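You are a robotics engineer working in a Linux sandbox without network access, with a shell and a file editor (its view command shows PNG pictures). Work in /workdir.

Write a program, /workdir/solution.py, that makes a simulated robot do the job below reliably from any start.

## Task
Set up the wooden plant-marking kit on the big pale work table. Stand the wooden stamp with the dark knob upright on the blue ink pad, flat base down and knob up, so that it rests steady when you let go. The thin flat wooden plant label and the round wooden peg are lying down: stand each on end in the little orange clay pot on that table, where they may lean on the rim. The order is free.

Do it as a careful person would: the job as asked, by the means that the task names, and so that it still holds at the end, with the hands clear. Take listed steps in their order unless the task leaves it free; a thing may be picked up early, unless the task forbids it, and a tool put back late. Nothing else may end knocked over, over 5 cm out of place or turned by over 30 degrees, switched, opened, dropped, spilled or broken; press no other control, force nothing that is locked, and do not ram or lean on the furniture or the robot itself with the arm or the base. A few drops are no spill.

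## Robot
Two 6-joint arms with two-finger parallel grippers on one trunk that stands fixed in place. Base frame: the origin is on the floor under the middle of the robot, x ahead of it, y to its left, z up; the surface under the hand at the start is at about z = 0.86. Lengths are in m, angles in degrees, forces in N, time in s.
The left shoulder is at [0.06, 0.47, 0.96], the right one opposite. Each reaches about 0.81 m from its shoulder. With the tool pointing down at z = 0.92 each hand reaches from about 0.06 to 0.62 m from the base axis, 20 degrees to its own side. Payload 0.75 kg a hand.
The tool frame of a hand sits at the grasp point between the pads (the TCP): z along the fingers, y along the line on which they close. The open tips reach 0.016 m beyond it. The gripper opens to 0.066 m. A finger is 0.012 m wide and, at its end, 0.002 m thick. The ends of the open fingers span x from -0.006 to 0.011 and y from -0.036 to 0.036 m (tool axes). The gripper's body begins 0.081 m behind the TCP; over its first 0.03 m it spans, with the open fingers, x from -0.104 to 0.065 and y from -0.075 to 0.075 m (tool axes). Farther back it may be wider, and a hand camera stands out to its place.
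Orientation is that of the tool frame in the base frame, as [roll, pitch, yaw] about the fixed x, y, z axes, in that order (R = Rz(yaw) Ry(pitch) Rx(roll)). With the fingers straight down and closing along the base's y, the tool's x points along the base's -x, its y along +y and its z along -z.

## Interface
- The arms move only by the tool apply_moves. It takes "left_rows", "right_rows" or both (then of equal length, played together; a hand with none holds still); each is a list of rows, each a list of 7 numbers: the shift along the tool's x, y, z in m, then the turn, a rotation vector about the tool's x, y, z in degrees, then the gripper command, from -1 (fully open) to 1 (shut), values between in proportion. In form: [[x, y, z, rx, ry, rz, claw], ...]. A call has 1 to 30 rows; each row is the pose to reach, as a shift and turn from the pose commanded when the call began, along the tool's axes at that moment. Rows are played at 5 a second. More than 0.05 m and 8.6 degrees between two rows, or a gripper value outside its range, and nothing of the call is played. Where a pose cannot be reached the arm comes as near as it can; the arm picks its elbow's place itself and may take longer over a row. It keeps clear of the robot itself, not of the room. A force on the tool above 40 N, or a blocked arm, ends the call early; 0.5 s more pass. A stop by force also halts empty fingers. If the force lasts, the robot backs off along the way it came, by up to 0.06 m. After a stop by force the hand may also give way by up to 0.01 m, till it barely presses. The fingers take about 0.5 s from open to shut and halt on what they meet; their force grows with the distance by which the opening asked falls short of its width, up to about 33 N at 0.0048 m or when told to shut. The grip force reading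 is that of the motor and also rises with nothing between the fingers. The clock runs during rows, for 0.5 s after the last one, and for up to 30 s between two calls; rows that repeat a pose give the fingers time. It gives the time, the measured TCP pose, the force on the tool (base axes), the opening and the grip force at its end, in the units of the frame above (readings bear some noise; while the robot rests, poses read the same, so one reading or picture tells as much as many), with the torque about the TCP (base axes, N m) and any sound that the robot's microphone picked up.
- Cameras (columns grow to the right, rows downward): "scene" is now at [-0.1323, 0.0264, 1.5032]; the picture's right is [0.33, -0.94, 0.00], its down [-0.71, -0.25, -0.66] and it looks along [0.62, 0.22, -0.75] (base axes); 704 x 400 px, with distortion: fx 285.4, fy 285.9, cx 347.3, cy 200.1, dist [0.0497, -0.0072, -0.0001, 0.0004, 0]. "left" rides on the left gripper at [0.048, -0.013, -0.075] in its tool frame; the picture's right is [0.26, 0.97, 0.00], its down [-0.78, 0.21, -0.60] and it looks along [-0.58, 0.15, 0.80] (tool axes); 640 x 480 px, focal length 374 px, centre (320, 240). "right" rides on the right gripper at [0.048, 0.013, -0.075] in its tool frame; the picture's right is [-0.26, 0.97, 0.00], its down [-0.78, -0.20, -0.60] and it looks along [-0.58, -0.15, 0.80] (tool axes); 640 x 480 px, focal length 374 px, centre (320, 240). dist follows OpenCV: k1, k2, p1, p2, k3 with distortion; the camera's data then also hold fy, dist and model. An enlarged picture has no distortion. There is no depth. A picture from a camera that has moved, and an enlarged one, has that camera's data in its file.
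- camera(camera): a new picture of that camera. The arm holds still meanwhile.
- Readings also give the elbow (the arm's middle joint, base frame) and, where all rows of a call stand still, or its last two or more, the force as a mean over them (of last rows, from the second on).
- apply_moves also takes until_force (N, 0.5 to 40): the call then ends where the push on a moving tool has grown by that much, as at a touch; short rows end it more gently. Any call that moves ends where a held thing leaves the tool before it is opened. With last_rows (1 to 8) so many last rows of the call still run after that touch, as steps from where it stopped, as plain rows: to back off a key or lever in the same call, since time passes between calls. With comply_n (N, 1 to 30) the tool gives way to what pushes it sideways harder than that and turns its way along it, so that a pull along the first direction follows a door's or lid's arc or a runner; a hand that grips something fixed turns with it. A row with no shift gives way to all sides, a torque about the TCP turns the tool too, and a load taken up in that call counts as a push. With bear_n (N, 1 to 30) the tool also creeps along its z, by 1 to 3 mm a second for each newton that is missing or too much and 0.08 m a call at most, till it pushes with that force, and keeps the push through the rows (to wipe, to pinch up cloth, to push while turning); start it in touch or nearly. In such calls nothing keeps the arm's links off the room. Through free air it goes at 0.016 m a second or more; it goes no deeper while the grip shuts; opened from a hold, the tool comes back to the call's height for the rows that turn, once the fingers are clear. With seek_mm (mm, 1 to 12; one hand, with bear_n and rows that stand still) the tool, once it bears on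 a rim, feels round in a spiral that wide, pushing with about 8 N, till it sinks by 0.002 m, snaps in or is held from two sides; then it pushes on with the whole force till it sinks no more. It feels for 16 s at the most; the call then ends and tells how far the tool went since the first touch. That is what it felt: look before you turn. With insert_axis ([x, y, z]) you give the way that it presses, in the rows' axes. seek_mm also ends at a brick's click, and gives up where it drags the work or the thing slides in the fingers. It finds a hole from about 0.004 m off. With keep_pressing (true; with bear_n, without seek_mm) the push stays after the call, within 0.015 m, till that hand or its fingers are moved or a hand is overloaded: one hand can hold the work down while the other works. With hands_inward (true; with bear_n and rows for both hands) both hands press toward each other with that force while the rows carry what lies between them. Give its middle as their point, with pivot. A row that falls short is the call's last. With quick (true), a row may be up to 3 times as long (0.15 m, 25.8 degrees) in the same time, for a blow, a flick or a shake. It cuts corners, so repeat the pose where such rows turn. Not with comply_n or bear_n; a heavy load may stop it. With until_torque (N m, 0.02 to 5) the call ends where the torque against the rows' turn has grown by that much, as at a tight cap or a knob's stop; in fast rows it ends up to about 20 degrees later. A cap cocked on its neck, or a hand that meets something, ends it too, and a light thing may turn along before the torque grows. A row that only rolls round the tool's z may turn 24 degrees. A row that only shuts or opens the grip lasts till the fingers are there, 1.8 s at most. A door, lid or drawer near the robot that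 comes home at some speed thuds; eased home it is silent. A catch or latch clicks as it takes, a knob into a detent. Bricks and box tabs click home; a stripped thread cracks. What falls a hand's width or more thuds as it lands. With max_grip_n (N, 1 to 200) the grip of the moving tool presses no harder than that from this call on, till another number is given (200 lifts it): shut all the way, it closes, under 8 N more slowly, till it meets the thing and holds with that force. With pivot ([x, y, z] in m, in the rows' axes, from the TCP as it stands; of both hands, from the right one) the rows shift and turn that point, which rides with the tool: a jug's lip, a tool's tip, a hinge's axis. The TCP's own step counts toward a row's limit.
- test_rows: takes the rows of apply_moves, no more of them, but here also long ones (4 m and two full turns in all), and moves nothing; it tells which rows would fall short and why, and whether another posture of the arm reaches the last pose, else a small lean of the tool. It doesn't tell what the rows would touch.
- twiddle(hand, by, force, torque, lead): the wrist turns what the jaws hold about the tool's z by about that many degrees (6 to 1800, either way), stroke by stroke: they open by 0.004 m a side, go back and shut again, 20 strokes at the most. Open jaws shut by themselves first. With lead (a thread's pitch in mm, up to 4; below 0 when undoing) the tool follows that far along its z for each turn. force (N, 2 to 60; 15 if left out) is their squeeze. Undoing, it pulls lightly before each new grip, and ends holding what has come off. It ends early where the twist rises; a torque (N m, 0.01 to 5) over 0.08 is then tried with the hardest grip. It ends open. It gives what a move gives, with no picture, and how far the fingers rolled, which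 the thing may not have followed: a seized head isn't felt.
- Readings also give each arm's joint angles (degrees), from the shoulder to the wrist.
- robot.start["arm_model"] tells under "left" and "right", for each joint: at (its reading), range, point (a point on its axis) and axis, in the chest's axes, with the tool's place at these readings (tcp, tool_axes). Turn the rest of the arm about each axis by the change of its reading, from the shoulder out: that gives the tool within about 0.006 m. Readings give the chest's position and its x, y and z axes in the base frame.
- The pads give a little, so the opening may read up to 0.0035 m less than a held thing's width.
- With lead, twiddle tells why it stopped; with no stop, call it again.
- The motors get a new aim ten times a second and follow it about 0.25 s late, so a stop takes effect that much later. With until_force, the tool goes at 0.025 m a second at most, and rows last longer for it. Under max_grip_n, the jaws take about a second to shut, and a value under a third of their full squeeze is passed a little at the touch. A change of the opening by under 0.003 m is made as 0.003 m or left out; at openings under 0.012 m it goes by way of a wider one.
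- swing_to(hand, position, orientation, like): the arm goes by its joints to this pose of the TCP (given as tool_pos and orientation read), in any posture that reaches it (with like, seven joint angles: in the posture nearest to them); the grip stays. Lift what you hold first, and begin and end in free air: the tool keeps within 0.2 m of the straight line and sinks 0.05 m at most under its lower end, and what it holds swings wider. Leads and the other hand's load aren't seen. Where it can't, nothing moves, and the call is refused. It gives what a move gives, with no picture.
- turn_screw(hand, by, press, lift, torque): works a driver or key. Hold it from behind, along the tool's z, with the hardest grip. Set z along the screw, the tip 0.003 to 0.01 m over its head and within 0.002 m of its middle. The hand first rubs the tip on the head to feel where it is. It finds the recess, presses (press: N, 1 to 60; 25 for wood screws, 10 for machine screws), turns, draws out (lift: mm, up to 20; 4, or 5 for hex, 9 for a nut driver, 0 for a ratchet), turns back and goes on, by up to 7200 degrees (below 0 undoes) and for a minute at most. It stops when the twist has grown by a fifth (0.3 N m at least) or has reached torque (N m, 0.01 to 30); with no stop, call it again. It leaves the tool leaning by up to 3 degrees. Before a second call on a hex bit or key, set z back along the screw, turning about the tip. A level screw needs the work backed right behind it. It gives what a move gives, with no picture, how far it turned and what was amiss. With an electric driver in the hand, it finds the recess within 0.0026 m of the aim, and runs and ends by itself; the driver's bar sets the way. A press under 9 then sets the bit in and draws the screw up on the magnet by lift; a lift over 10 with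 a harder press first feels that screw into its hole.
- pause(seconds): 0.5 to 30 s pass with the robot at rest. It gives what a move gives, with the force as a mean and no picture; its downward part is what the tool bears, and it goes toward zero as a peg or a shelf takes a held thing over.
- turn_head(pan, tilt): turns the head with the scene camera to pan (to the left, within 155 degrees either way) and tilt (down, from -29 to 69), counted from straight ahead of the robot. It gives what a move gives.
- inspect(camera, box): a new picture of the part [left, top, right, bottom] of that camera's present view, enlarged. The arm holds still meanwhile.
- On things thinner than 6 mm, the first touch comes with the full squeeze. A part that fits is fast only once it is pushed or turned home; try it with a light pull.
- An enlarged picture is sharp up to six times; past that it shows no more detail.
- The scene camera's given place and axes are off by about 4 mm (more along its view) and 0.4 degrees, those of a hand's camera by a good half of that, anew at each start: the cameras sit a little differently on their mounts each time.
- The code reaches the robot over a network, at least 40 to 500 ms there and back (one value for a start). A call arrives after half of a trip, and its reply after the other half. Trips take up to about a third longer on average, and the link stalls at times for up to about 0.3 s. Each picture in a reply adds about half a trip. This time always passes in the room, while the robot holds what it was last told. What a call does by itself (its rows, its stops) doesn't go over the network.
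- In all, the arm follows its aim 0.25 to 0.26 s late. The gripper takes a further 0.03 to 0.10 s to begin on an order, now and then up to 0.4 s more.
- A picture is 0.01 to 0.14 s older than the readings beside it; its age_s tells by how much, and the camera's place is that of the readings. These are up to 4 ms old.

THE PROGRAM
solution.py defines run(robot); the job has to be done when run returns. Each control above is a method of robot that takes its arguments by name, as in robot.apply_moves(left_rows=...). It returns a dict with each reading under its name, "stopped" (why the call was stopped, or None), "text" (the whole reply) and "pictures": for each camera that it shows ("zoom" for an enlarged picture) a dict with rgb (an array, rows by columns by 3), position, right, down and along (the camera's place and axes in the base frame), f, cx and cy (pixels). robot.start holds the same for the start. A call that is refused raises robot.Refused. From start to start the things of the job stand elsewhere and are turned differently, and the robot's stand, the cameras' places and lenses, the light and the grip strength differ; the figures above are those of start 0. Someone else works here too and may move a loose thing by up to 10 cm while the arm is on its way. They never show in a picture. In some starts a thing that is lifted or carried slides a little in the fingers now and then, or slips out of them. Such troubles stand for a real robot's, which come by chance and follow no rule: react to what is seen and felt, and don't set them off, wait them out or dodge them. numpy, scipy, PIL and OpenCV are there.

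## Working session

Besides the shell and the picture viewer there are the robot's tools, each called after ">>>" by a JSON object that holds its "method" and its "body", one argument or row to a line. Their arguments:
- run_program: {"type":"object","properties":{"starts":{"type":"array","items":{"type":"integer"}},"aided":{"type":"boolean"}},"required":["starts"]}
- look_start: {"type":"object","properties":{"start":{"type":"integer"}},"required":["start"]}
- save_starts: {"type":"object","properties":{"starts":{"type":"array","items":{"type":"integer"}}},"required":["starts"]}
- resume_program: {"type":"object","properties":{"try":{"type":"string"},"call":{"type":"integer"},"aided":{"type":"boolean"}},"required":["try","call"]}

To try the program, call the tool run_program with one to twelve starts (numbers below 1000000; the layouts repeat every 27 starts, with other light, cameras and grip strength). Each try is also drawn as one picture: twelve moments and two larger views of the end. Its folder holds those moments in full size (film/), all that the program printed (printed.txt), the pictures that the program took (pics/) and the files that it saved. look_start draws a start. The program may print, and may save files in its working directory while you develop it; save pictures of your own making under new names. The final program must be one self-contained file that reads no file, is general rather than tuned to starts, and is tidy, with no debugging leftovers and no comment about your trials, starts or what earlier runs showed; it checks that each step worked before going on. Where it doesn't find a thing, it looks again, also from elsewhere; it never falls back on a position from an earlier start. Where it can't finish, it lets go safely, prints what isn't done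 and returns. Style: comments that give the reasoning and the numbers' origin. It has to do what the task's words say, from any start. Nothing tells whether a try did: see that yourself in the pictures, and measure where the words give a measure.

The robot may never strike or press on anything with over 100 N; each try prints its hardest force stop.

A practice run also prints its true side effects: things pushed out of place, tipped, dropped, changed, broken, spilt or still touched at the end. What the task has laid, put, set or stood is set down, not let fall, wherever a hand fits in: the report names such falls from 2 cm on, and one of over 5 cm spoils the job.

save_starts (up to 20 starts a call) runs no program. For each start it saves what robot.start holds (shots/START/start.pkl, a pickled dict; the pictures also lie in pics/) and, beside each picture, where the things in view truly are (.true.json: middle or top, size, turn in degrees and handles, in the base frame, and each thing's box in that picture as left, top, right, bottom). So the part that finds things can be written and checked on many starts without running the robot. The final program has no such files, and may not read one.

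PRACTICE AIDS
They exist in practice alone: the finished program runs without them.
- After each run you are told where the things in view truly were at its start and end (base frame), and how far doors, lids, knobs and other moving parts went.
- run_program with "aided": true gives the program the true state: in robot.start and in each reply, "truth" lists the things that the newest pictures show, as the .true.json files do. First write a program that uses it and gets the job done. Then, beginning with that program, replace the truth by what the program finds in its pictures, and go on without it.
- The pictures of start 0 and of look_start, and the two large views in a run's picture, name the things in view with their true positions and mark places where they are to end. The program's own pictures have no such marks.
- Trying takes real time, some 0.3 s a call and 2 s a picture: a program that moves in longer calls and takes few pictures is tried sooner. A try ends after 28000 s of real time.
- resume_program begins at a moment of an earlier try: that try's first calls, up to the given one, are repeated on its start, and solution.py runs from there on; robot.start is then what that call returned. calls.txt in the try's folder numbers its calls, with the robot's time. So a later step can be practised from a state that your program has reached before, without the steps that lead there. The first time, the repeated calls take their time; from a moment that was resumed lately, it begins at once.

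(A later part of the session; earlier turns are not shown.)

>>> {"method": "run_program", "body": {
  "starts": [54,55,56,57,58,59,60,61,62,63,64,65],
  "aided": true
}}

```text
start 54: the program ran to its end; ended at 229 s after 165 calls; force stops 0; side effects: none; picture: runs/019_start54/film.png
truly, at the start (base frame, m): rubber stamp middle [0.306, 0.234, 0.896], turned -30.0 degrees; ink pad middle [0.546, 0.146, 0.867], turned -108.0 degrees; dolly peg middle [0.368, -0.087, 0.867], turned 133.0 degrees; seedling pot middle [0.358, 0.096, 0.894], turned 80.0 degrees; plant label middle [0.258, -0.02, 0.862], turned -145.0 degrees; coffee mill crank middle [0.619, -0.04, 1.051], turned to 0.0 degrees (shut 0.0, open 360.0); grain mill crank middle [0.597, 0.357, 0.965], turned to 0.0 degrees (shut 0.0, open 360.0)
truly, at the end (base frame, m): rubber stamp middle [0.549, 0.152, 0.911], turned -92.0 degrees; ink pad middle [0.546, 0.146, 0.867], turned -108.0 degrees; dolly peg middle [0.35, 0.113, 0.915], turned 118.0 degrees; seedling pot middle [0.358, 0.096, 0.894], turned 80.0 degrees; plant label middle [0.366, 0.07, 0.923], turned 13.0 degrees; nutcracker ram middle [0.65, -0.62, 1.05], slid to 0.0 (shut 0.0, open 0.06); citrus press ram middle [0.65, -0.4, 1.122], slid to 0.0 (shut 0.0, open 0.075)
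truly, parts that move: coffee mill crank turns from 0 (shut) to 360 (open) degrees: 0 at the start, 0 to 0 on the way, 0 at the end; grain mill crank turns from 0 (shut) to 360 (open) degrees: 0 at the start, 0 to 0 on the way, 0 at the end; nutcracker ram slides from 0 (shut) to 60 (open) mm: 0 at the start, 0 to 0 on the way, 0 at the end; citrus press ram slides from 0 (shut) to 75 (open) mm: 0 at the start, 0 to 0 on the way, 0 at the end; citrus press lever turns from 0 (shut) to 110 (open) degrees: 0 at the start, 0 to 0 on the way, 0 at the end; nutcracker lever turns from 0 (shut) to 110 (open) degrees: 0 at the start, 0 to 0 on the way, 0 at the end
101 Trying again: the label is not where it was.
165 Done: the stamp stands on the pad, the peg and the label in the pot.

start 55: the program ran to its end; ended at 217 s after 171 calls; force stops 0; side effects: none; picture: runs/019_start55/film.png
truly, at the start (base frame, m): rubber stamp middle [0.285, 0.08, 0.896], turned -3.0 degrees; ink pad middle [0.518, 0.078, 0.867], turned 34.0 degrees; dolly peg middle [0.246, -0.28, 0.867], turned 84.0 degrees; seedling pot middle [0.343, -0.055, 0.894], turned 147.0 degrees; plant label middle [0.25, -0.019, 0.862], turned 173.0 degrees; coffee mill crank middle [0.619, -0.04, 1.051], turned to 0.0 degrees (shut 0.0, open 360.0); citrus press ram middle [0.65, -0.4, 1.122], slid to 0.0 (shut 0.0, open 0.075); grain mill crank middle [0.597, 0.357, 0.965], turned to 0.0 degrees (shut 0.0, open 360.0)
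truly, at the end (base frame, m): rubber stamp middle [0.522, 0.079, 0.911], turned 46.0 degrees; ink pad middle [0.518, 0.078, 0.867], turned 34.0 degrees; dolly peg middle [0.335, -0.038, 0.915], turned 125.0 degrees; seedling pot middle [0.343, -0.055, 0.894], turned 147.0 degrees; plant label middle [0.347, -0.08, 0.923], turned 7.0 degrees; nutcracker ram middle [0.65, -0.62, 1.05], slid to 0.0 (shut 0.0, open 0.06); citrus press ram middle [0.65, -0.4, 1.122], slid to 0.0 (shut 0.0, open 0.075); grain mill crank middle [0.597, 0.357, 0.965], turned to 0.0 degrees (shut 0.0, open 360.0)
truly, parts that move: coffee mill crank turns from 0 (shut) to 360 (open) degrees: 0 at the start, 0 to 0 on the way, 0 at the end; citrus press ram slides from 0 (shut) to 75 (open) mm: 0 at the start, 0 to 0 on the way, 0 at the end; grain mill crank turns from 0 (shut) to 360 (open) degrees: 0 at the start, 0 to 0 on the way, 0 at the end; nutcracker ram slides from 0 (shut) to 60 (open) mm: 0 at the start, 0 to 0 on the way, 0 at the end; citrus press lever turns from 0 (shut) to 110 (open) degrees: 0 at the start, 0 to 0 on the way, 0 at the end; nutcracker lever turns from 0 (shut) to 110 (open) degrees: 0 at the start, 0 to 0 on the way, 0 at the end
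119 Trying again: the right arm was stopped (stopped in row 6 (right hand): the held thing left the tool; the commanded pose is now the measured one).
171 Done: the stamp stands on the pad, the peg and the label in the pot.

start 56: the program ran to its end; ended at 209 s after 129 calls; force stops 0; side effects: none; picture: runs/019_start56/film.png
truly, at the start (base frame, m): rubber stamp middle [0.371, 0.433, 0.896], turned 23.0 degrees; ink pad middle [0.435, 0.327, 0.867], turned -162.0 degrees; dolly peg middle [0.287, 0.056, 0.867], turned 128.0 degrees; seedling pot middle [0.479, 0.159, 0.894], turned 8.0 degrees; plant label middle [0.25, 0.229, 0.862], turned 130.0 degrees; grain mill crank middle [0.597, 0.407, 0.965], turned to 0.0 degrees (shut 0.0, open 360.0); citrus press ram middle [0.65, -0.35, 1.122], slid to 0.0 (shut 0.0, open 0.075); nutcracker ram middle [0.65, -0.57, 1.05], slid to 0.0 (shut 0.0, open 0.06); nutcracker lever middle [0.715, -0.606, 1.182], turned to 0.0 degrees (shut 0.0, open 110.0); drinking glass middle [0.65, -0.35, 0.91], turned -71.0 degrees
truly, at the end (base frame, m): rubber stamp middle [0.431, 0.326, 0.911], turned 18.0 degrees; ink pad middle [0.435, 0.327, 0.867], turned -162.0 degrees; dolly peg middle [0.48, 0.14, 0.913], turned 86.0 degrees; seedling pot middle [0.479, 0.159, 0.894], turned 8.0 degrees; plant label middle [0.478, 0.183, 0.921], turned 179.0 degrees; nutcracker ram middle [0.65, -0.57, 1.05], slid to 0.0 (shut 0.0, open 0.06); grain mill crank middle [0.597, 0.407, 0.965], turned to 0.0 degrees (shut 0.0, open 360.0)
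truly, parts that move: grain mill crank turns from 0 (shut) to 360 (open) degrees: 0 at the start, 0 to 0 on the way, 0 at the end; citrus press ram slides from 0 (shut) to 75 (open) mm: 0 at the start, 0 to 0 on the way, 0 at the end; nutcracker ram slides from 0 (shut) to 60 (open) mm: 0 at the start, 0 to 0 on the way, 0 at the end; nutcracker lever turns from 0 (shut) to 110 (open) degrees: 0 at the start, 0 to 0 on the way, 0 at the end; coffee mill crank turns from 0 (shut) to 360 (open) degrees: 0 at the start, 0 to 0 on the way, 0 at the end
129 Done: the stamp stands on the pad, the peg and the label in the pot.

start 57: the program ran to its end; ended at 180 s after 135 calls; force stops 0; side effects: none; picture: runs/019_start57/film.png
truly, at the start (base frame, m): rubber stamp middle [0.401, 0.294, 0.896], turned -23.0 degrees; ink pad middle [0.512, 0.231, 0.867], turned 166.0 degrees; dolly peg middle [0.335, -0.014, 0.867], turned -136.0 degrees; seedling pot middle [0.346, 0.169, 0.894], turned -84.0 degrees; plant label middle [0.245, 0.132, 0.862], turned -122.0 degrees; grain mill crank middle [0.597, 0.357, 0.965], turned to 0.0 degrees (shut 0.0, open 360.0); citrus press ram middle [0.65, -0.4, 1.122], slid to 0.0 (shut 0.0, open 0.075); nutcracker ram middle [0.65, -0.62, 1.05], slid to 0.0 (shut 0.0, open 0.06); drinking glass middle [0.65, -0.4, 0.91], turned -71.0 degrees
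truly, at the end (base frame, m): rubber stamp middle [0.516, 0.232, 0.911], turned -3.0 degrees; ink pad middle [0.512, 0.231, 0.867], turned 166.0 degrees; dolly peg middle [0.363, 0.18, 0.914], turned -167.0 degrees; seedling pot middle [0.346, 0.17, 0.894], turned -87.0 degrees; plant label middle [0.333, 0.151, 0.92], turned -34.0 degrees; nutcracker ram middle [0.65, -0.62, 1.05], slid to 0.0 (shut 0.0, open 0.06); citrus press ram middle [0.65, -0.4, 1.122], slid to 0.0 (shut 0.0, open 0.075)
truly, parts that move: grain mill crank turns from 0 (shut) to 360 (open) degrees: 0 at the start, 0 to 0 on the way, 0 at the end; citrus press ram slides from 0 (shut) to 75 (open) mm: 0 at the start, 0 to 0 on the way, 0 at the end; nutcracker ram slides from 0 (shut) to 60 (open) mm: 0 at the start, 0 to 0 on the way, 0 at the end; coffee mill crank turns from 0 (shut) to 360 (open) degrees: 0 at the start, 0 to 0 on the way, 0 at the end
135 Done: the stamp stands on the pad, the peg and the label in the pot.

start 58: the program ran to its end; ended at 226 s after 148 calls; force stops 0; side effects: none; picture: runs/019_start58/film.png
truly, at the start (base frame, m): rubber stamp middle [0.334, 0.237, 0.896], turned 79.0 degrees; ink pad middle [0.545, 0.181, 0.867], turned -179.0 degrees; dolly peg middle [0.328, 0.064, 0.867], turned 6.0 degrees; seedling pot middle [0.438, 0.057, 0.894], turned -161.0 degrees; plant label middle [0.247, 0.15, 0.862], turned -26.0 degrees; coffee mill crank middle [0.619, -0.04, 1.051], turned to 0.0 degrees (shut 0.0, open 360.0); grain mill crank middle [0.597, 0.357, 0.965], turned to 0.0 degrees (shut 0.0, open 360.0)
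truly, at the end (base frame, m): rubber stamp middle [0.549, 0.181, 0.911], turned 166.0 degrees; ink pad middle [0.545, 0.181, 0.867], turned -179.0 degrees; dolly peg middle [0.423, 0.068, 0.914], turned -27.0 degrees; seedling pot middle [0.438, 0.057, 0.894], turned -161.0 degrees; plant label middle [0.464, 0.056, 0.922], turned -93.0 degrees; nutcracker ram middle [0.65, -0.62, 1.05], slid to 0.0 (shut 0.0, open 0.06); citrus press ram middle [0.65, -0.4, 1.122], slid to 0.0 (shut 0.0, open 0.075); grain mill crank middle [0.597, 0.357, 0.965], turned to 0.0 degrees (shut 0.0, open 360.0)
truly, parts that move: coffee mill crank turns from 0 (shut) to 360 (open) degrees: 0 at the start, 0 to 0 on the way, 0 at the end; grain mill crank turns from 0 (shut) to 360 (open) degrees: 0 at the start, 0 to 0 on the way, 0 at the end; citrus press ram slides from 0 (shut) to 75 (open) mm: 0 at the start, 0 to 0 on the way, 0 at the end; nutcracker ram slides from 0 (shut) to 60 (open) mm: 0 at the start, 0 to 0 on the way, 0 at the end; nutcracker lever turns from 0 (shut) to 110 (open) degrees: 0 at the start, 0 to 0 on the way, 0 at the end; citrus press lever turns from 0 (shut) to 110 (open) degrees: 0 at the start, 0 to 0 on the way, 0 at the end
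55 Trying again: the peg is not where it was.
148 Done: the stamp stands on the pad, the peg and the label in the pot.

start 59: the program ran to its end; ended at 244 s after 145 calls; force stops 0; side effects: none; picture: runs/019_start59/film.png
truly, at the start (base frame, m): rubber stamp middle [0.377, 0.356, 0.896], turned 98.0 degrees; ink pad middle [0.424, 0.231, 0.867], turned -164.0 degrees; dolly peg middle [0.301, 0.098, 0.867], turned -27.0 degrees; seedling pot middle [0.486, 0.074, 0.894], turned -55.0 degrees; plant label middle [0.245, 0.258, 0.862], turned 164.0 degrees; citrus press ram middle [0.65, -0.4, 1.122], slid to 0.0 (shut 0.0, open 0.075); grain mill crank middle [0.597, 0.357, 0.965], turned to 0.0 degrees (shut 0.0, open 360.0); nutcracker ram middle [0.65, -0.62, 1.05], slid to 0.0 (shut 0.0, open 0.06); drinking glass middle [0.65, -0.4, 0.91], turned -71.0 degrees
truly, at the end (base frame, m): rubber stamp middle [0.426, 0.23, 0.911], turned 44.0 degrees; ink pad middle [0.424, 0.231, 0.867], turned -164.0 degrees; dolly peg middle [0.477, 0.057, 0.914], turned 69.0 degrees; seedling pot middle [0.485, 0.074, 0.894], turned -54.0 degrees; plant label middle [0.483, 0.098, 0.921], turned 178.0 degrees; nutcracker ram middle [0.65, -0.62, 1.05], slid to 0.0 (shut 0.0, open 0.06); citrus press ram middle [0.65, -0.4, 1.122], slid to 0.0 (shut 0.0, open 0.075); grain mill crank middle [0.597, 0.357, 0.965], turned to 0.0 degrees (shut 0.0, open 360.0)
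truly, parts that move: citrus press ram slides from 0 (shut) to 75 (open) mm: 0 at the start, 0 to 0 on the way, 0 at the end; grain mill crank turns from 0 (shut) to 360 (open) degrees: 0 at the start, 0 to 0 on the way, 0 at the end; nutcracker ram slides from 0 (shut) to 60 (open) mm: 0 at the start, 0 to 0 on the way, 0 at the end; coffee mill crank turns from 0 (shut) to 360 (open) degrees: 0 at the start, 0 to 0 on the way, 0 at the end
93 Trying again: the label is not where it was.
145 Done: the stamp stands on the pad, the peg and the label in the pot.

start 60: the program ran to its end; ended at 182 s after 135 calls; force stops 0; side effects: none; picture: runs/019_start60/film.png
truly, at the start (base frame, m): rubber stamp middle [0.316, 0.243, 0.896], turned 150.0 degrees; ink pad middle [0.6, 0.133, 0.867], turned 77.0 degrees; dolly peg middle [0.411, -0.193, 0.867], turned 139.0 degrees; seedling pot middle [0.447, 0.132, 0.894], turned 13.0 degrees; plant label middle [0.327, -0.047, 0.862], turned 44.0 degrees; coffee mill crank middle [0.669, 0.01, 1.051], turned to 0.0 degrees (shut 0.0, open 360.0); grain mill crank middle [0.647, 0.407, 0.965], turned to 0.0 degrees (shut 0.0, open 360.0)
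truly, at the end (base frame, m): rubber stamp middle [0.603, 0.133, 0.911], turned 93.0 degrees; ink pad middle [0.6, 0.133, 0.867], turned 77.0 degrees; dolly peg middle [0.439, 0.146, 0.913], turned 105.0 degrees; seedling pot middle [0.447, 0.132, 0.894], turned 13.0 degrees; plant label middle [0.464, 0.152, 0.923], turned 137.0 degrees
truly, parts that move: coffee mill crank turns from 0 (shut) to 360 (open) degrees: 0 at the start, 0 to 0 on the way, 0 at the end; grain mill crank turns from 0 (shut) to 360 (open) degrees: 0 at the start, 0 to 0 on the way, 0 at the end; nutcracker ram slides from 0 (shut) to 60 (open) mm: 0 at the start, 0 to 0 on the way, 0 at the end; citrus press ram slides from 0 (shut) to 75 (open) mm: 0 at the start, 0 to 0 on the way, 0 at the end; citrus press lever turns from 0 (shut) to 110 (open) degrees: 0 at the start, 0 to 0 on the way, 0 at the end
135 Done: the stamp stands on the pad, the peg and the label in the pot.

start 61: the program ran to its end; ended at 230 s after 168 calls; force stops 0; side effects: none; picture: runs/019_start61/film.png
truly, at the start (base frame, m): rubber stamp middle [0.364, 0.204, 0.896], turned -83.0 degrees; ink pad middle [0.534, 0.303, 0.867], turned -111.0 degrees; dolly peg middle [0.515, -0.125, 0.867], turned 155.0 degrees; seedling pot middle [0.474, 0.024, 0.894], turned -80.0 degrees; plant label middle [0.324, -0.024, 0.862], turned -42.0 degrees; coffee mill crank middle [0.619, 0.01, 1.051], turned to 0.0 degrees (shut 0.0, open 360.0); grain mill crank middle [0.597, 0.407, 0.965], turned to 0.0 degrees (shut 0.0, open 360.0)
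truly, at the end (base frame, m): rubber stamp middle [0.531, 0.301, 0.911], turned -96.0 degrees; ink pad middle [0.534, 0.303, 0.867], turned -112.0 degrees; dolly peg middle [0.48, 0.005, 0.915], turned -86.0 degrees; seedling pot middle [0.472, 0.025, 0.894], turned -78.0 degrees; plant label middle [0.46, 0.046, 0.921], turned -150.0 degrees; grain mill crank middle [0.597, 0.407, 0.965], turned to 0.0 degrees (shut 0.0, open 360.0); nutcracker ram middle [0.65, -0.57, 1.05], slid to 0.0 (shut 0.0, open 0.06); citrus press ram middle [0.65, -0.35, 1.122], slid to 0.0 (shut 0.0, open 0.075)
truly, parts that move: coffee mill crank turns from 0 (shut) to 360 (open) degrees: 0 at the start, 0 to 0 on the way, 0 at the end; grain mill crank turns from 0 (shut) to 360 (open) degrees: 0 at the start, 0 to 0 on the way, 0 at the end; nutcracker ram slides from 0 (shut) to 60 (open) mm: 0 at the start, 0 to 0 on the way, 0 at the end; citrus press ram slides from 0 (shut) to 75 (open) mm: 0 at the start, 0 to 0 on the way, 0 at the end; citrus press lever turns from 0 (shut) to 110 (open) degrees: 0 at the start, 0 to 0 on the way, 0 at the end; nutcracker lever turns from 0 (shut) to 110 (open) degrees: 0 at the start, 0 to 0 on the way, 0 at the end
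104 Trying again: the label is not where it was.
168 Done: the stamp stands on the pad, the peg and the label in the pot.

start 62: the program ran to its end; ended at 184 s after 136 calls; force stops 0; side effects: none; picture: runs/019_start62/film.png
truly, at the start (base frame, m): rubber stamp middle [0.439, 0.268, 0.896], turned 67.0 degrees; ink pad middle [0.543, 0.218, 0.867], turned 5.0 degrees; dolly peg middle [0.275, 0.135, 0.867], turned -175.0 degrees; seedling pot middle [0.404, 0.121, 0.894], turned -116.0 degrees; plant label middle [0.248, 0.272, 0.862], turned -48.0 degrees; citrus press ram middle [0.65, -0.35, 1.122], slid to 0.0 (shut 0.0, open 0.075); nutcracker ram middle [0.65, -0.57, 1.05], slid to 0.0 (shut 0.0, open 0.06); grain mill crank middle [0.597, 0.407, 0.965], turned to 0.0 degrees (shut 0.0, open 360.0); nutcracker lever middle [0.715, -0.606, 1.182], turned to 0.0 degrees (shut 0.0, open 110.0); citrus press lever middle [0.716, -0.386, 1.294], turned to 0.0 degrees (shut 0.0, open 110.0)
truly, at the end (base frame, m): rubber stamp middle [0.542, 0.219, 0.911], turned 15.0 degrees; ink pad middle [0.543, 0.218, 0.867], turned 5.0 degrees; dolly peg middle [0.396, 0.104, 0.915], turned -128.0 degrees; seedling pot middle [0.404, 0.121, 0.894], turned -116.0 degrees; plant label middle [0.4, 0.147, 0.924], turned -176.0 degrees; grain mill crank middle [0.597, 0.407, 0.965], turned to 0.0 degrees (shut 0.0, open 360.0); nutcracker ram middle [0.65, -0.57, 1.05], slid to 0.0 (shut 0.0, open 0.06)
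truly, parts that move: citrus press ram slides from 0 (shut) to 75 (open) mm: 0 at the start, 0 to 0 on the way, 0 at the end; nutcracker ram slides from 0 (shut) to 60 (open) mm: 0 at the start, 0 to 0 on the way, 0 at the end; grain mill crank turns from 0 (shut) to 360 (open) degrees: 0 at the start, 0 to 0 on the way, 0 at the end; nutcracker lever turns from 0 (shut) to 110 (open) degrees: 0 at the start, 0 to 0 on the way, 0 at the end; citrus press lever turns from 0 (shut) to 110 (open) degrees: 0 at the start, 0 to 0 on the way, 0 at the end; coffee mill crank turns from 0 (shut) to 360 (open) degrees: 0 at the start, 0 to 0 on the way, 0 at the end
136 Done: the stamp stands on the pad, the peg and the label in the pot.

start 63: the program ran to its end; ended at 216 s after 158 calls; force stops 0; side effects: none; picture: runs/019_start63/film.png
truly, at the start (base frame, m): rubber stamp middle [0.336, 0.099, 0.896], turned -135.0 degrees; ink pad middle [0.327, 0.318, 0.867], turned -170.0 degrees; dolly peg middle [0.253, -0.07, 0.867], turned 22.0 degrees; seedling pot middle [0.428, -0.048, 0.894], turned -173.0 degrees; plant label middle [0.337, -0.009, 0.862], turned -173.0 degrees; coffee mill crank middle [0.619, 0.06, 1.051], turned to 0.0 degrees (shut 0.0, open 360.0); grain mill crank middle [0.597, 0.457, 0.965], turned to 0.0 degrees (shut 0.0, open 360.0); citrus press ram middle [0.65, -0.3, 1.122], slid to 0.0 (shut 0.0, open 0.075)
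truly, at the end (base frame, m): rubber stamp middle [0.322, 0.317, 0.911], turned -157.0 degrees; ink pad middle [0.327, 0.318, 0.867], turned -170.0 degrees; dolly peg middle [0.42, -0.032, 0.913], turned -74.0 degrees; seedling pot middle [0.428, -0.048, 0.894], turned -173.0 degrees; plant label middle [0.443, -0.069, 0.921], turned 29.0 degrees; grain mill crank middle [0.597, 0.457, 0.965], turned to 0.0 degrees (shut 0.0, open 360.0); nutcracker ram middle [0.65, -0.52, 1.05], slid to 0.0 (shut 0.0, open 0.06)
truly, parts that move: coffee mill crank turns from 0 (shut) to 360 (open) degrees: 0 at the start, 0 to 0 on the way, 0 at the end; grain mill crank turns from 0 (shut) to 360 (open) degrees: 0 at the start, 0 to 0 on the way, 0 at the end; citrus press ram slides from 0 (shut) to 75 (open) mm: 0 at the start, 0 to 0 on the way, 0 at the end; nutcracker ram slides from 0 (shut) to 60 (open) mm: 0 at the start, 0 to 0 on the way, 0 at the end; nutcracker lever turns from 0 (shut) to 110 (open) degrees: 0 at the start, 0 to 0 on the way, 0 at the end; citrus press lever turns from 0 (shut) to 110 (open) degrees: 0 at the start, 0 to 0 on the way, 0 at the end
55 Trying again: the peg is not where it was.
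158 Done: the stamp stands on the pad, the peg and the label in the pot.

start 64: the program ran to its end; ended at 184 s after 137 calls; force stops 0; side effects: none; picture: runs/019_start64/film.png
truly, at the start (base frame, m): rubber stamp middle [0.301, -0.078, 0.896], turned 72.0 degrees; ink pad middle [0.414, 0.05, 0.867], turned -132.0 degrees; dolly peg middle [0.351, -0.376, 0.867], turned -171.0 degrees; seedling pot middle [0.428, -0.164, 0.894], turned 2.0 degrees; plant label middle [0.245, -0.21, 0.862], turned 170.0 degrees; grain mill crank middle [0.597, 0.407, 0.965], turned to 0.0 degrees (shut 0.0, open 360.0); citrus press ram middle [0.65, -0.35, 1.122], slid to 0.0 (shut 0.0, open 0.075); drinking glass middle [0.65, -0.35, 0.91], turned -71.0 degrees; nutcracker ram middle [0.65, -0.57, 1.05], slid to 0.0 (shut 0.0, open 0.06); citrus press lever middle [0.716, -0.386, 1.294], turned to 0.0 degrees (shut 0.0, open 110.0); enamel bowl middle [0.71, 0.275, 0.891], turned -75.0 degrees
truly, at the end (base frame, m): rubber stamp middle [0.418, 0.048, 0.911], turned 63.0 degrees; ink pad middle [0.414, 0.05, 0.867], turned -132.0 degrees; dolly peg middle [0.413, -0.152, 0.913], turned -50.0 degrees; seedling pot middle [0.428, -0.164, 0.894], turned 2.0 degrees; plant label middle [0.43, -0.19, 0.924], turned -174.0 degrees; nutcracker ram middle [0.65, -0.57, 1.05], slid to 0.0 (shut 0.0, open 0.06); grain mill crank middle [0.597, 0.407, 0.965], turned to 0.0 degrees (shut 0.0, open 360.0); citrus press ram middle [0.65, -0.35, 1.122], slid to 0.0 (shut 0.0, open 0.075)
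truly, parts that move: grain mill crank turns from 0 (shut) to 360 (open) degrees: 0 at the start, 0 to 0 on the way, 0 at the end; citrus press ram slides from 0 (shut) to 75 (open) mm: 0 at the start, 0 to 0 on the way, 0 at the end; nutcracker ram slides from 0 (shut) to 60 (open) mm: 0 at the start, 0 to 0 on the way, 0 at the end; citrus press lever turns from 0 (shut) to 110 (open) degrees: 0 at the start, 0 to 0 on the way, 0 at the end; coffee mill crank turns from 0 (shut) to 360 (open) degrees: 0 at the start, 0 to 0 on the way, 0 at the end; nutcracker lever turns from 0 (shut) to 110 (open) degrees: 0 at the start, 0 to 0 on the way, 0 at the end; passata mill crank turns from 0 (shut) to 360 (open) degrees: 0 at the start, 0 to 0 on the way, 0 at the end
51 Trying again: the peg is not where it was.
137 Done: the stamp stands on the pad, the peg and the label in the pot.

start 65: the program ran to its end; ended at 316 s after 199 calls; force stops 0; side effects: none; picture: runs/019_start65/film.png
truly, at the start (base frame, m): rubber stamp middle [0.382, 0.027, 0.896], turned 114.0 degrees; ink pad middle [0.517, 0.123, 0.867], turned 167.0 degrees; dolly peg middle [0.253, -0.299, 0.867], turned 176.0 degrees; seedling pot middle [0.334, -0.199, 0.894], turned 20.0 degrees; plant label middle [0.339, -0.084, 0.862], turned -69.0 degrees; citrus press ram middle [0.65, -0.4, 1.122], slid to 0.0 (shut 0.0, open 0.075); coffee mill crank middle [0.619, -0.04, 1.051], turned to 0.0 degrees (shut 0.0, open 360.0); drinking glass middle [0.65, -0.4, 0.91], turned -71.0 degrees; pottery mug middle [0.696, -0.169, 0.906], turned -140.0 degrees
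truly, at the end (base frame, m): rubber stamp middle [0.52, 0.12, 0.911], turned 152.0 degrees; ink pad middle [0.517, 0.123, 0.867], turned 167.0 degrees; dolly peg middle [0.352, -0.208, 0.913], turned 159.0 degrees; seedling pot middle [0.334, -0.199, 0.894], turned 20.0 degrees; plant label middle [0.317, -0.178, 0.923], turned 43.0 degrees; nutcracker ram middle [0.65, -0.62, 1.05], slid to 0.0 (shut 0.0, open 0.06); citrus press ram middle [0.65, -0.4, 1.122], slid to 0.0 (shut 0.0, open 0.075); grain mill crank middle [0.597, 0.357, 0.965], turned to 0.0 degrees (shut 0.0, open 360.0)
truly, parts that move: citrus press ram slides from 0 (shut) to 75 (open) mm: 0 at the start, 0 to 0 on the way, 0 at the end; coffee mill crank turns from 0 (shut) to 360 (open) degrees: 0 at the start, 0 to 0 on the way, 0 at the end; grain mill crank turns from 0 (shut) to 360 (open) degrees: 0 at the start, 0 to 0 on the way, 0 at the end; nutcracker ram slides from 0 (shut) to 60 (open) mm: 0 at the start, 0 to 0 on the way, 0 at the end; citrus press lever turns from 0 (shut) to 110 (open) degrees: 0 at the start, 0 to 0 on the way, 0 at the end; nutcracker lever turns from 0 (shut) to 110 (open) degrees: 0 at the start, 0 to 0 on the way, 0 at the end
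126 Trying again: the right arm was stopped (stopped in row 6 (right hand): the held thing left the tool; the commanded pose is now the measured one).
141 Trying again: the label is not where it was.
199 Done: the stamp stands on the pad, the peg and the label in the pot.
```

```bash
cd /workdir && ls && wc -l src/*.py && python3 dev/sm.py 019
```

```text
build.sh
dev
mont.py
pics
runs
shots
show.py
solution.py
src
start0
v
  209 src/a_geom.py
  234 src/b_arm.py
  257 src/c_plan.py
  384 src/d_see.py
  509 src/e_job.py
 1593 total
019_start54 |stamp g23.0 c0.7 mh-2,1,-0,-0,-0,-0 mh1,1,-0,-0,1,0 loT3.7 |label |peg loT0.7 g11.0 c2.2 mh-4,-1,5,0,-1,0 mhNO loT-0.3 p:17/0.66 |label BFalse <101 the label is not where it was.> p:17/0.66 |label loT-2.4 g17.0 c2.8 mhNO p:13/0.40 mh1,1,2,-0,1,0 ASIDE c0.6 mh-3,-1,-2,-0,0,0 mh-6,-6,-8,1,1,-1 loF-2.6 p:17/0.66 l:21/0.71 p:17/0.66 <165 Done: the stamp stands on the pad,>
019_start55 |stamp g24.6 c0.4 mh-6,3,-4,-2,-0,-2 mh1,-0,1,-1,0,-1 loT5.4 |label |peg loT3. g10.8 c2.3 mh-4,-3,-0,0,-1,-1 mhNO loT1.5 p:17/0.75 |label loT-0.2 g17.0 <119 stopped in row 6 (right hand): the> <119 the right arm was stopped (stopped> p:17/0.74 |label loT2. g16.7 c1.7 mh4,1,1,-0,-1,0 mh-0,0,-1,-0,-0,0 loT-1.4 p:17/0.74 l:18/0.75 p:17/0.74 <171 Done: the stamp stands on the pad,>
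019_start56 |stamp g24.4 c0.2 mh1,-2,3,1,2,0 mh1,-2,2,1,0,0 loT-3.1 |label |peg loT-1.4 g10.7 c1.6 mh0,2,2,-0,-0,1 mh-0,0,0,-0,-0,0 loF-3.4 p:14/0.48 |label loT-3.4 g17.0 c1.5 mh-2,-2,8,0,-6,-0 c0.5 mh2,-1,-1,0,1,-0 mh5,-3,3,0,1,-1 loT-2.5 p:19/0.80 l:22/0.67 l:24/0.73 <129 Done: the stamp stands on the pad,>
019_start57 |stamp g22.7 c0.3 mh-1,0,0,-0,-0,-0 mh0,-0,0,0,1,-0 loT0.9 |label |peg loT5. g10.9 c0.9 mhNO mh2,-2,3,0,-1,-0 ASIDE c0.7 mh0,0,-0,-0,0,0 mhNO loT-2.5 p:18/0.70 |label loT-0.8 g16.8 c2.7 mh-2,3,-3,-0,-0,1 mh-2,0,6,-0,-3,0 loT-1.9 p:18/0.68 l:26/0.63 l:26/0.63 <135 Done: the stamp stands on the pad,>
019_start58 |stamp g23.9 c0.6 mh3,-0,2,1,-0,1 mh-1,0,1,0,-1,0 loT-3.4 |label |peg BNone <55 the peg is not where it was.> |label |peg loT2.6 g10.7 c1.2 mh-0,-1,-2,0,0,-0 mh0,0,1,0,-0,-0 loT-1.3 p:167/0.74 |label loT1. g16.8 c2.1 mh1,-2,-1,0,2,0 mhNO loT-2.5 p:167/0.69 l:21/0.84 p:19/0.64 <148 Done: the stamp stands on the pad,>
019_start59 |stamp g22.8 c0.4 mh8,-2,-2,-1,9,-0 c0.8 mh1,1,-0,-2,-1,-1 mh1,-0,2,-0,-0,-0 loT-0.5 |label |peg loT1.8 g10.9 c0.9 mh-2,2,-1,-0,-0,0 mhNO loF-2.7 p:13/0.76 |label BFalse <93 the label is not where it was.> p:13/0.75 |label loT-1.7 g16.7 c1.6 mh3,0,-1,0,-0,1 mh1,-3,1,0,-0,-1 loF-2.7 p:24/0.86 l:20/0.74 l:24/0.77 <145 Done: the stamp stands on the pad,>
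019_start60 |stamp g22.7 c0.7 mh-3,5,-2,-1,3,0 mh0,2,0,-0,1,0 loT1.1 |label |peg loT3.8 g10.9 c2.3 mh-6,-1,-0,-0,-2,0 mhNO loT0.9 p:24/0.73 |label loT0.6 g17.0 c1.9 mh-2,0,-4,-0,-1,1 mh-2,-2,5,0,-2,-1 loF-3.5 p:32/0.46 l:13/0.71 p:24/0.58 <135 Done: the stamp stands on the pad,>
019_start61 |stamp g22.9 c0.4 mh3,-1,-1,0,2,-0 mh0,1,0,-1,-0,-0 loT-2.8 |label |peg loT1.9 g13.0 c1.5 mh-12,-3,15,0,-12,-1 c0.8 mh1,0,-1,-0,1,0 mh-3,-1,-2,0,0,-0 loT1.5 p:17/0.66 |label BFalse <104 the label is not where it was.> p:17/0.66 |label loT2.2 g16.7 c2.6 mhNO p:18/0.65 mh-0,-0,9,-0,-5,0 ASIDE c1.7 mh4,1,-2,-1,0,0 mh1,-0,-1,0,1,0 loF-3.5 p:17/0.67 l:31/0.32 l:31/0.32 l:23/0.70 <168 Done: the stamp stands on the pad,>
019_start62 |stamp g22.7 c0.4 mh1,1,1,0,-2,2 mh1,3,1,0,1,2 loT-0.2 |label |peg loT1. g11.1 c2.1 mh-6,4,-1,-0,-0,0 mhNO loT1.9 p:16/0.70 |label loT-0.4 g16.9 c2.1 mh1,-2,-1,0,1,-1 mh1,-3,2,-0,-1,-1 loF-2.8 p:20/0.70 l:15/0.86 p:12/0.68 <136 Done: the stamp stands on the pad,>
019_start63 |stamp g22.6 c0.5 mh-2,1,2,-0,-3,3 mh-0,-0,0,-0,-0,0 loT-5.5 |label |peg BNone <55 the peg is not where it was.> |label |peg loT4.4 g10.7 c0.8 mh-2,-2,-3,0,-0,-0 mh-0,-0,1,0,-1,-0 loF-3.3 p:16/0.77 |label loT0.7 g16.6 c1.3 mhNO p:16/0.76 mh-6,1,12,0,-7,1 ASIDE c1.3 mh0,0,-1,-0,0,0 mh-5,3,-1,-0,-1,1 loT-0.7 p:16/0.77 l:26/0.78 p:16/0.77 <158 Done: the stamp stands on the pad,>
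019_start64 |stamp g23.0 c0.3 mh0,3,-2,-0,3,0 mh2,1,1,-0,0,0 loT4. |label |peg BFalse <51 the peg is not where it was.> |label |peg loT3.4 g10.9 c1.5 mh-1,-0,4,0,-3,-0 mh-0,-0,-2,0,0,0 loF-2.7 p:162/0.78 |label loT1.2 g16.8 c2.8 mh0,2,-0,-0,-1,1 mh2,0,-0,0,1,0 loF-2.6 p:162/0.79 l:15/0.79 l:15/0.79 <137 Done: the stamp stands on the pad,>
019_start65 |stamp g21.6 c0.3 mh3,-1,3,0,3,0 mh-0,-0,1,0,1,0 loT-2.4 |label |peg loT-2.2 g10.8 c2.4 mhNO mh4,1,-1,-0,-0,0 ASIDE c1.0 mh1,-1,-3,0,0,-1 mh-6,-3,-6,0,1,-1 loF-5.9 p:22/0.72 |label loT-3.3 g16.8 c2.9 <126 stopped in row 6 (right hand): the> <126 the right arm was stopped (stopped> p:22/0.72 |label BNone <141 the label is not where it was.> p:21/0.73 |label loT-2.4 g16.8 c5.9 mh-5,2,20,0,-10,0 c2.6 mh2,-0,-0,0,1,-0 mh0,-1,-1,0,1,0 loT-0.9 p:22/0.72 l:18/0.66 l:18/0.66 <199 Done: the stamp stands on the pad,>
```

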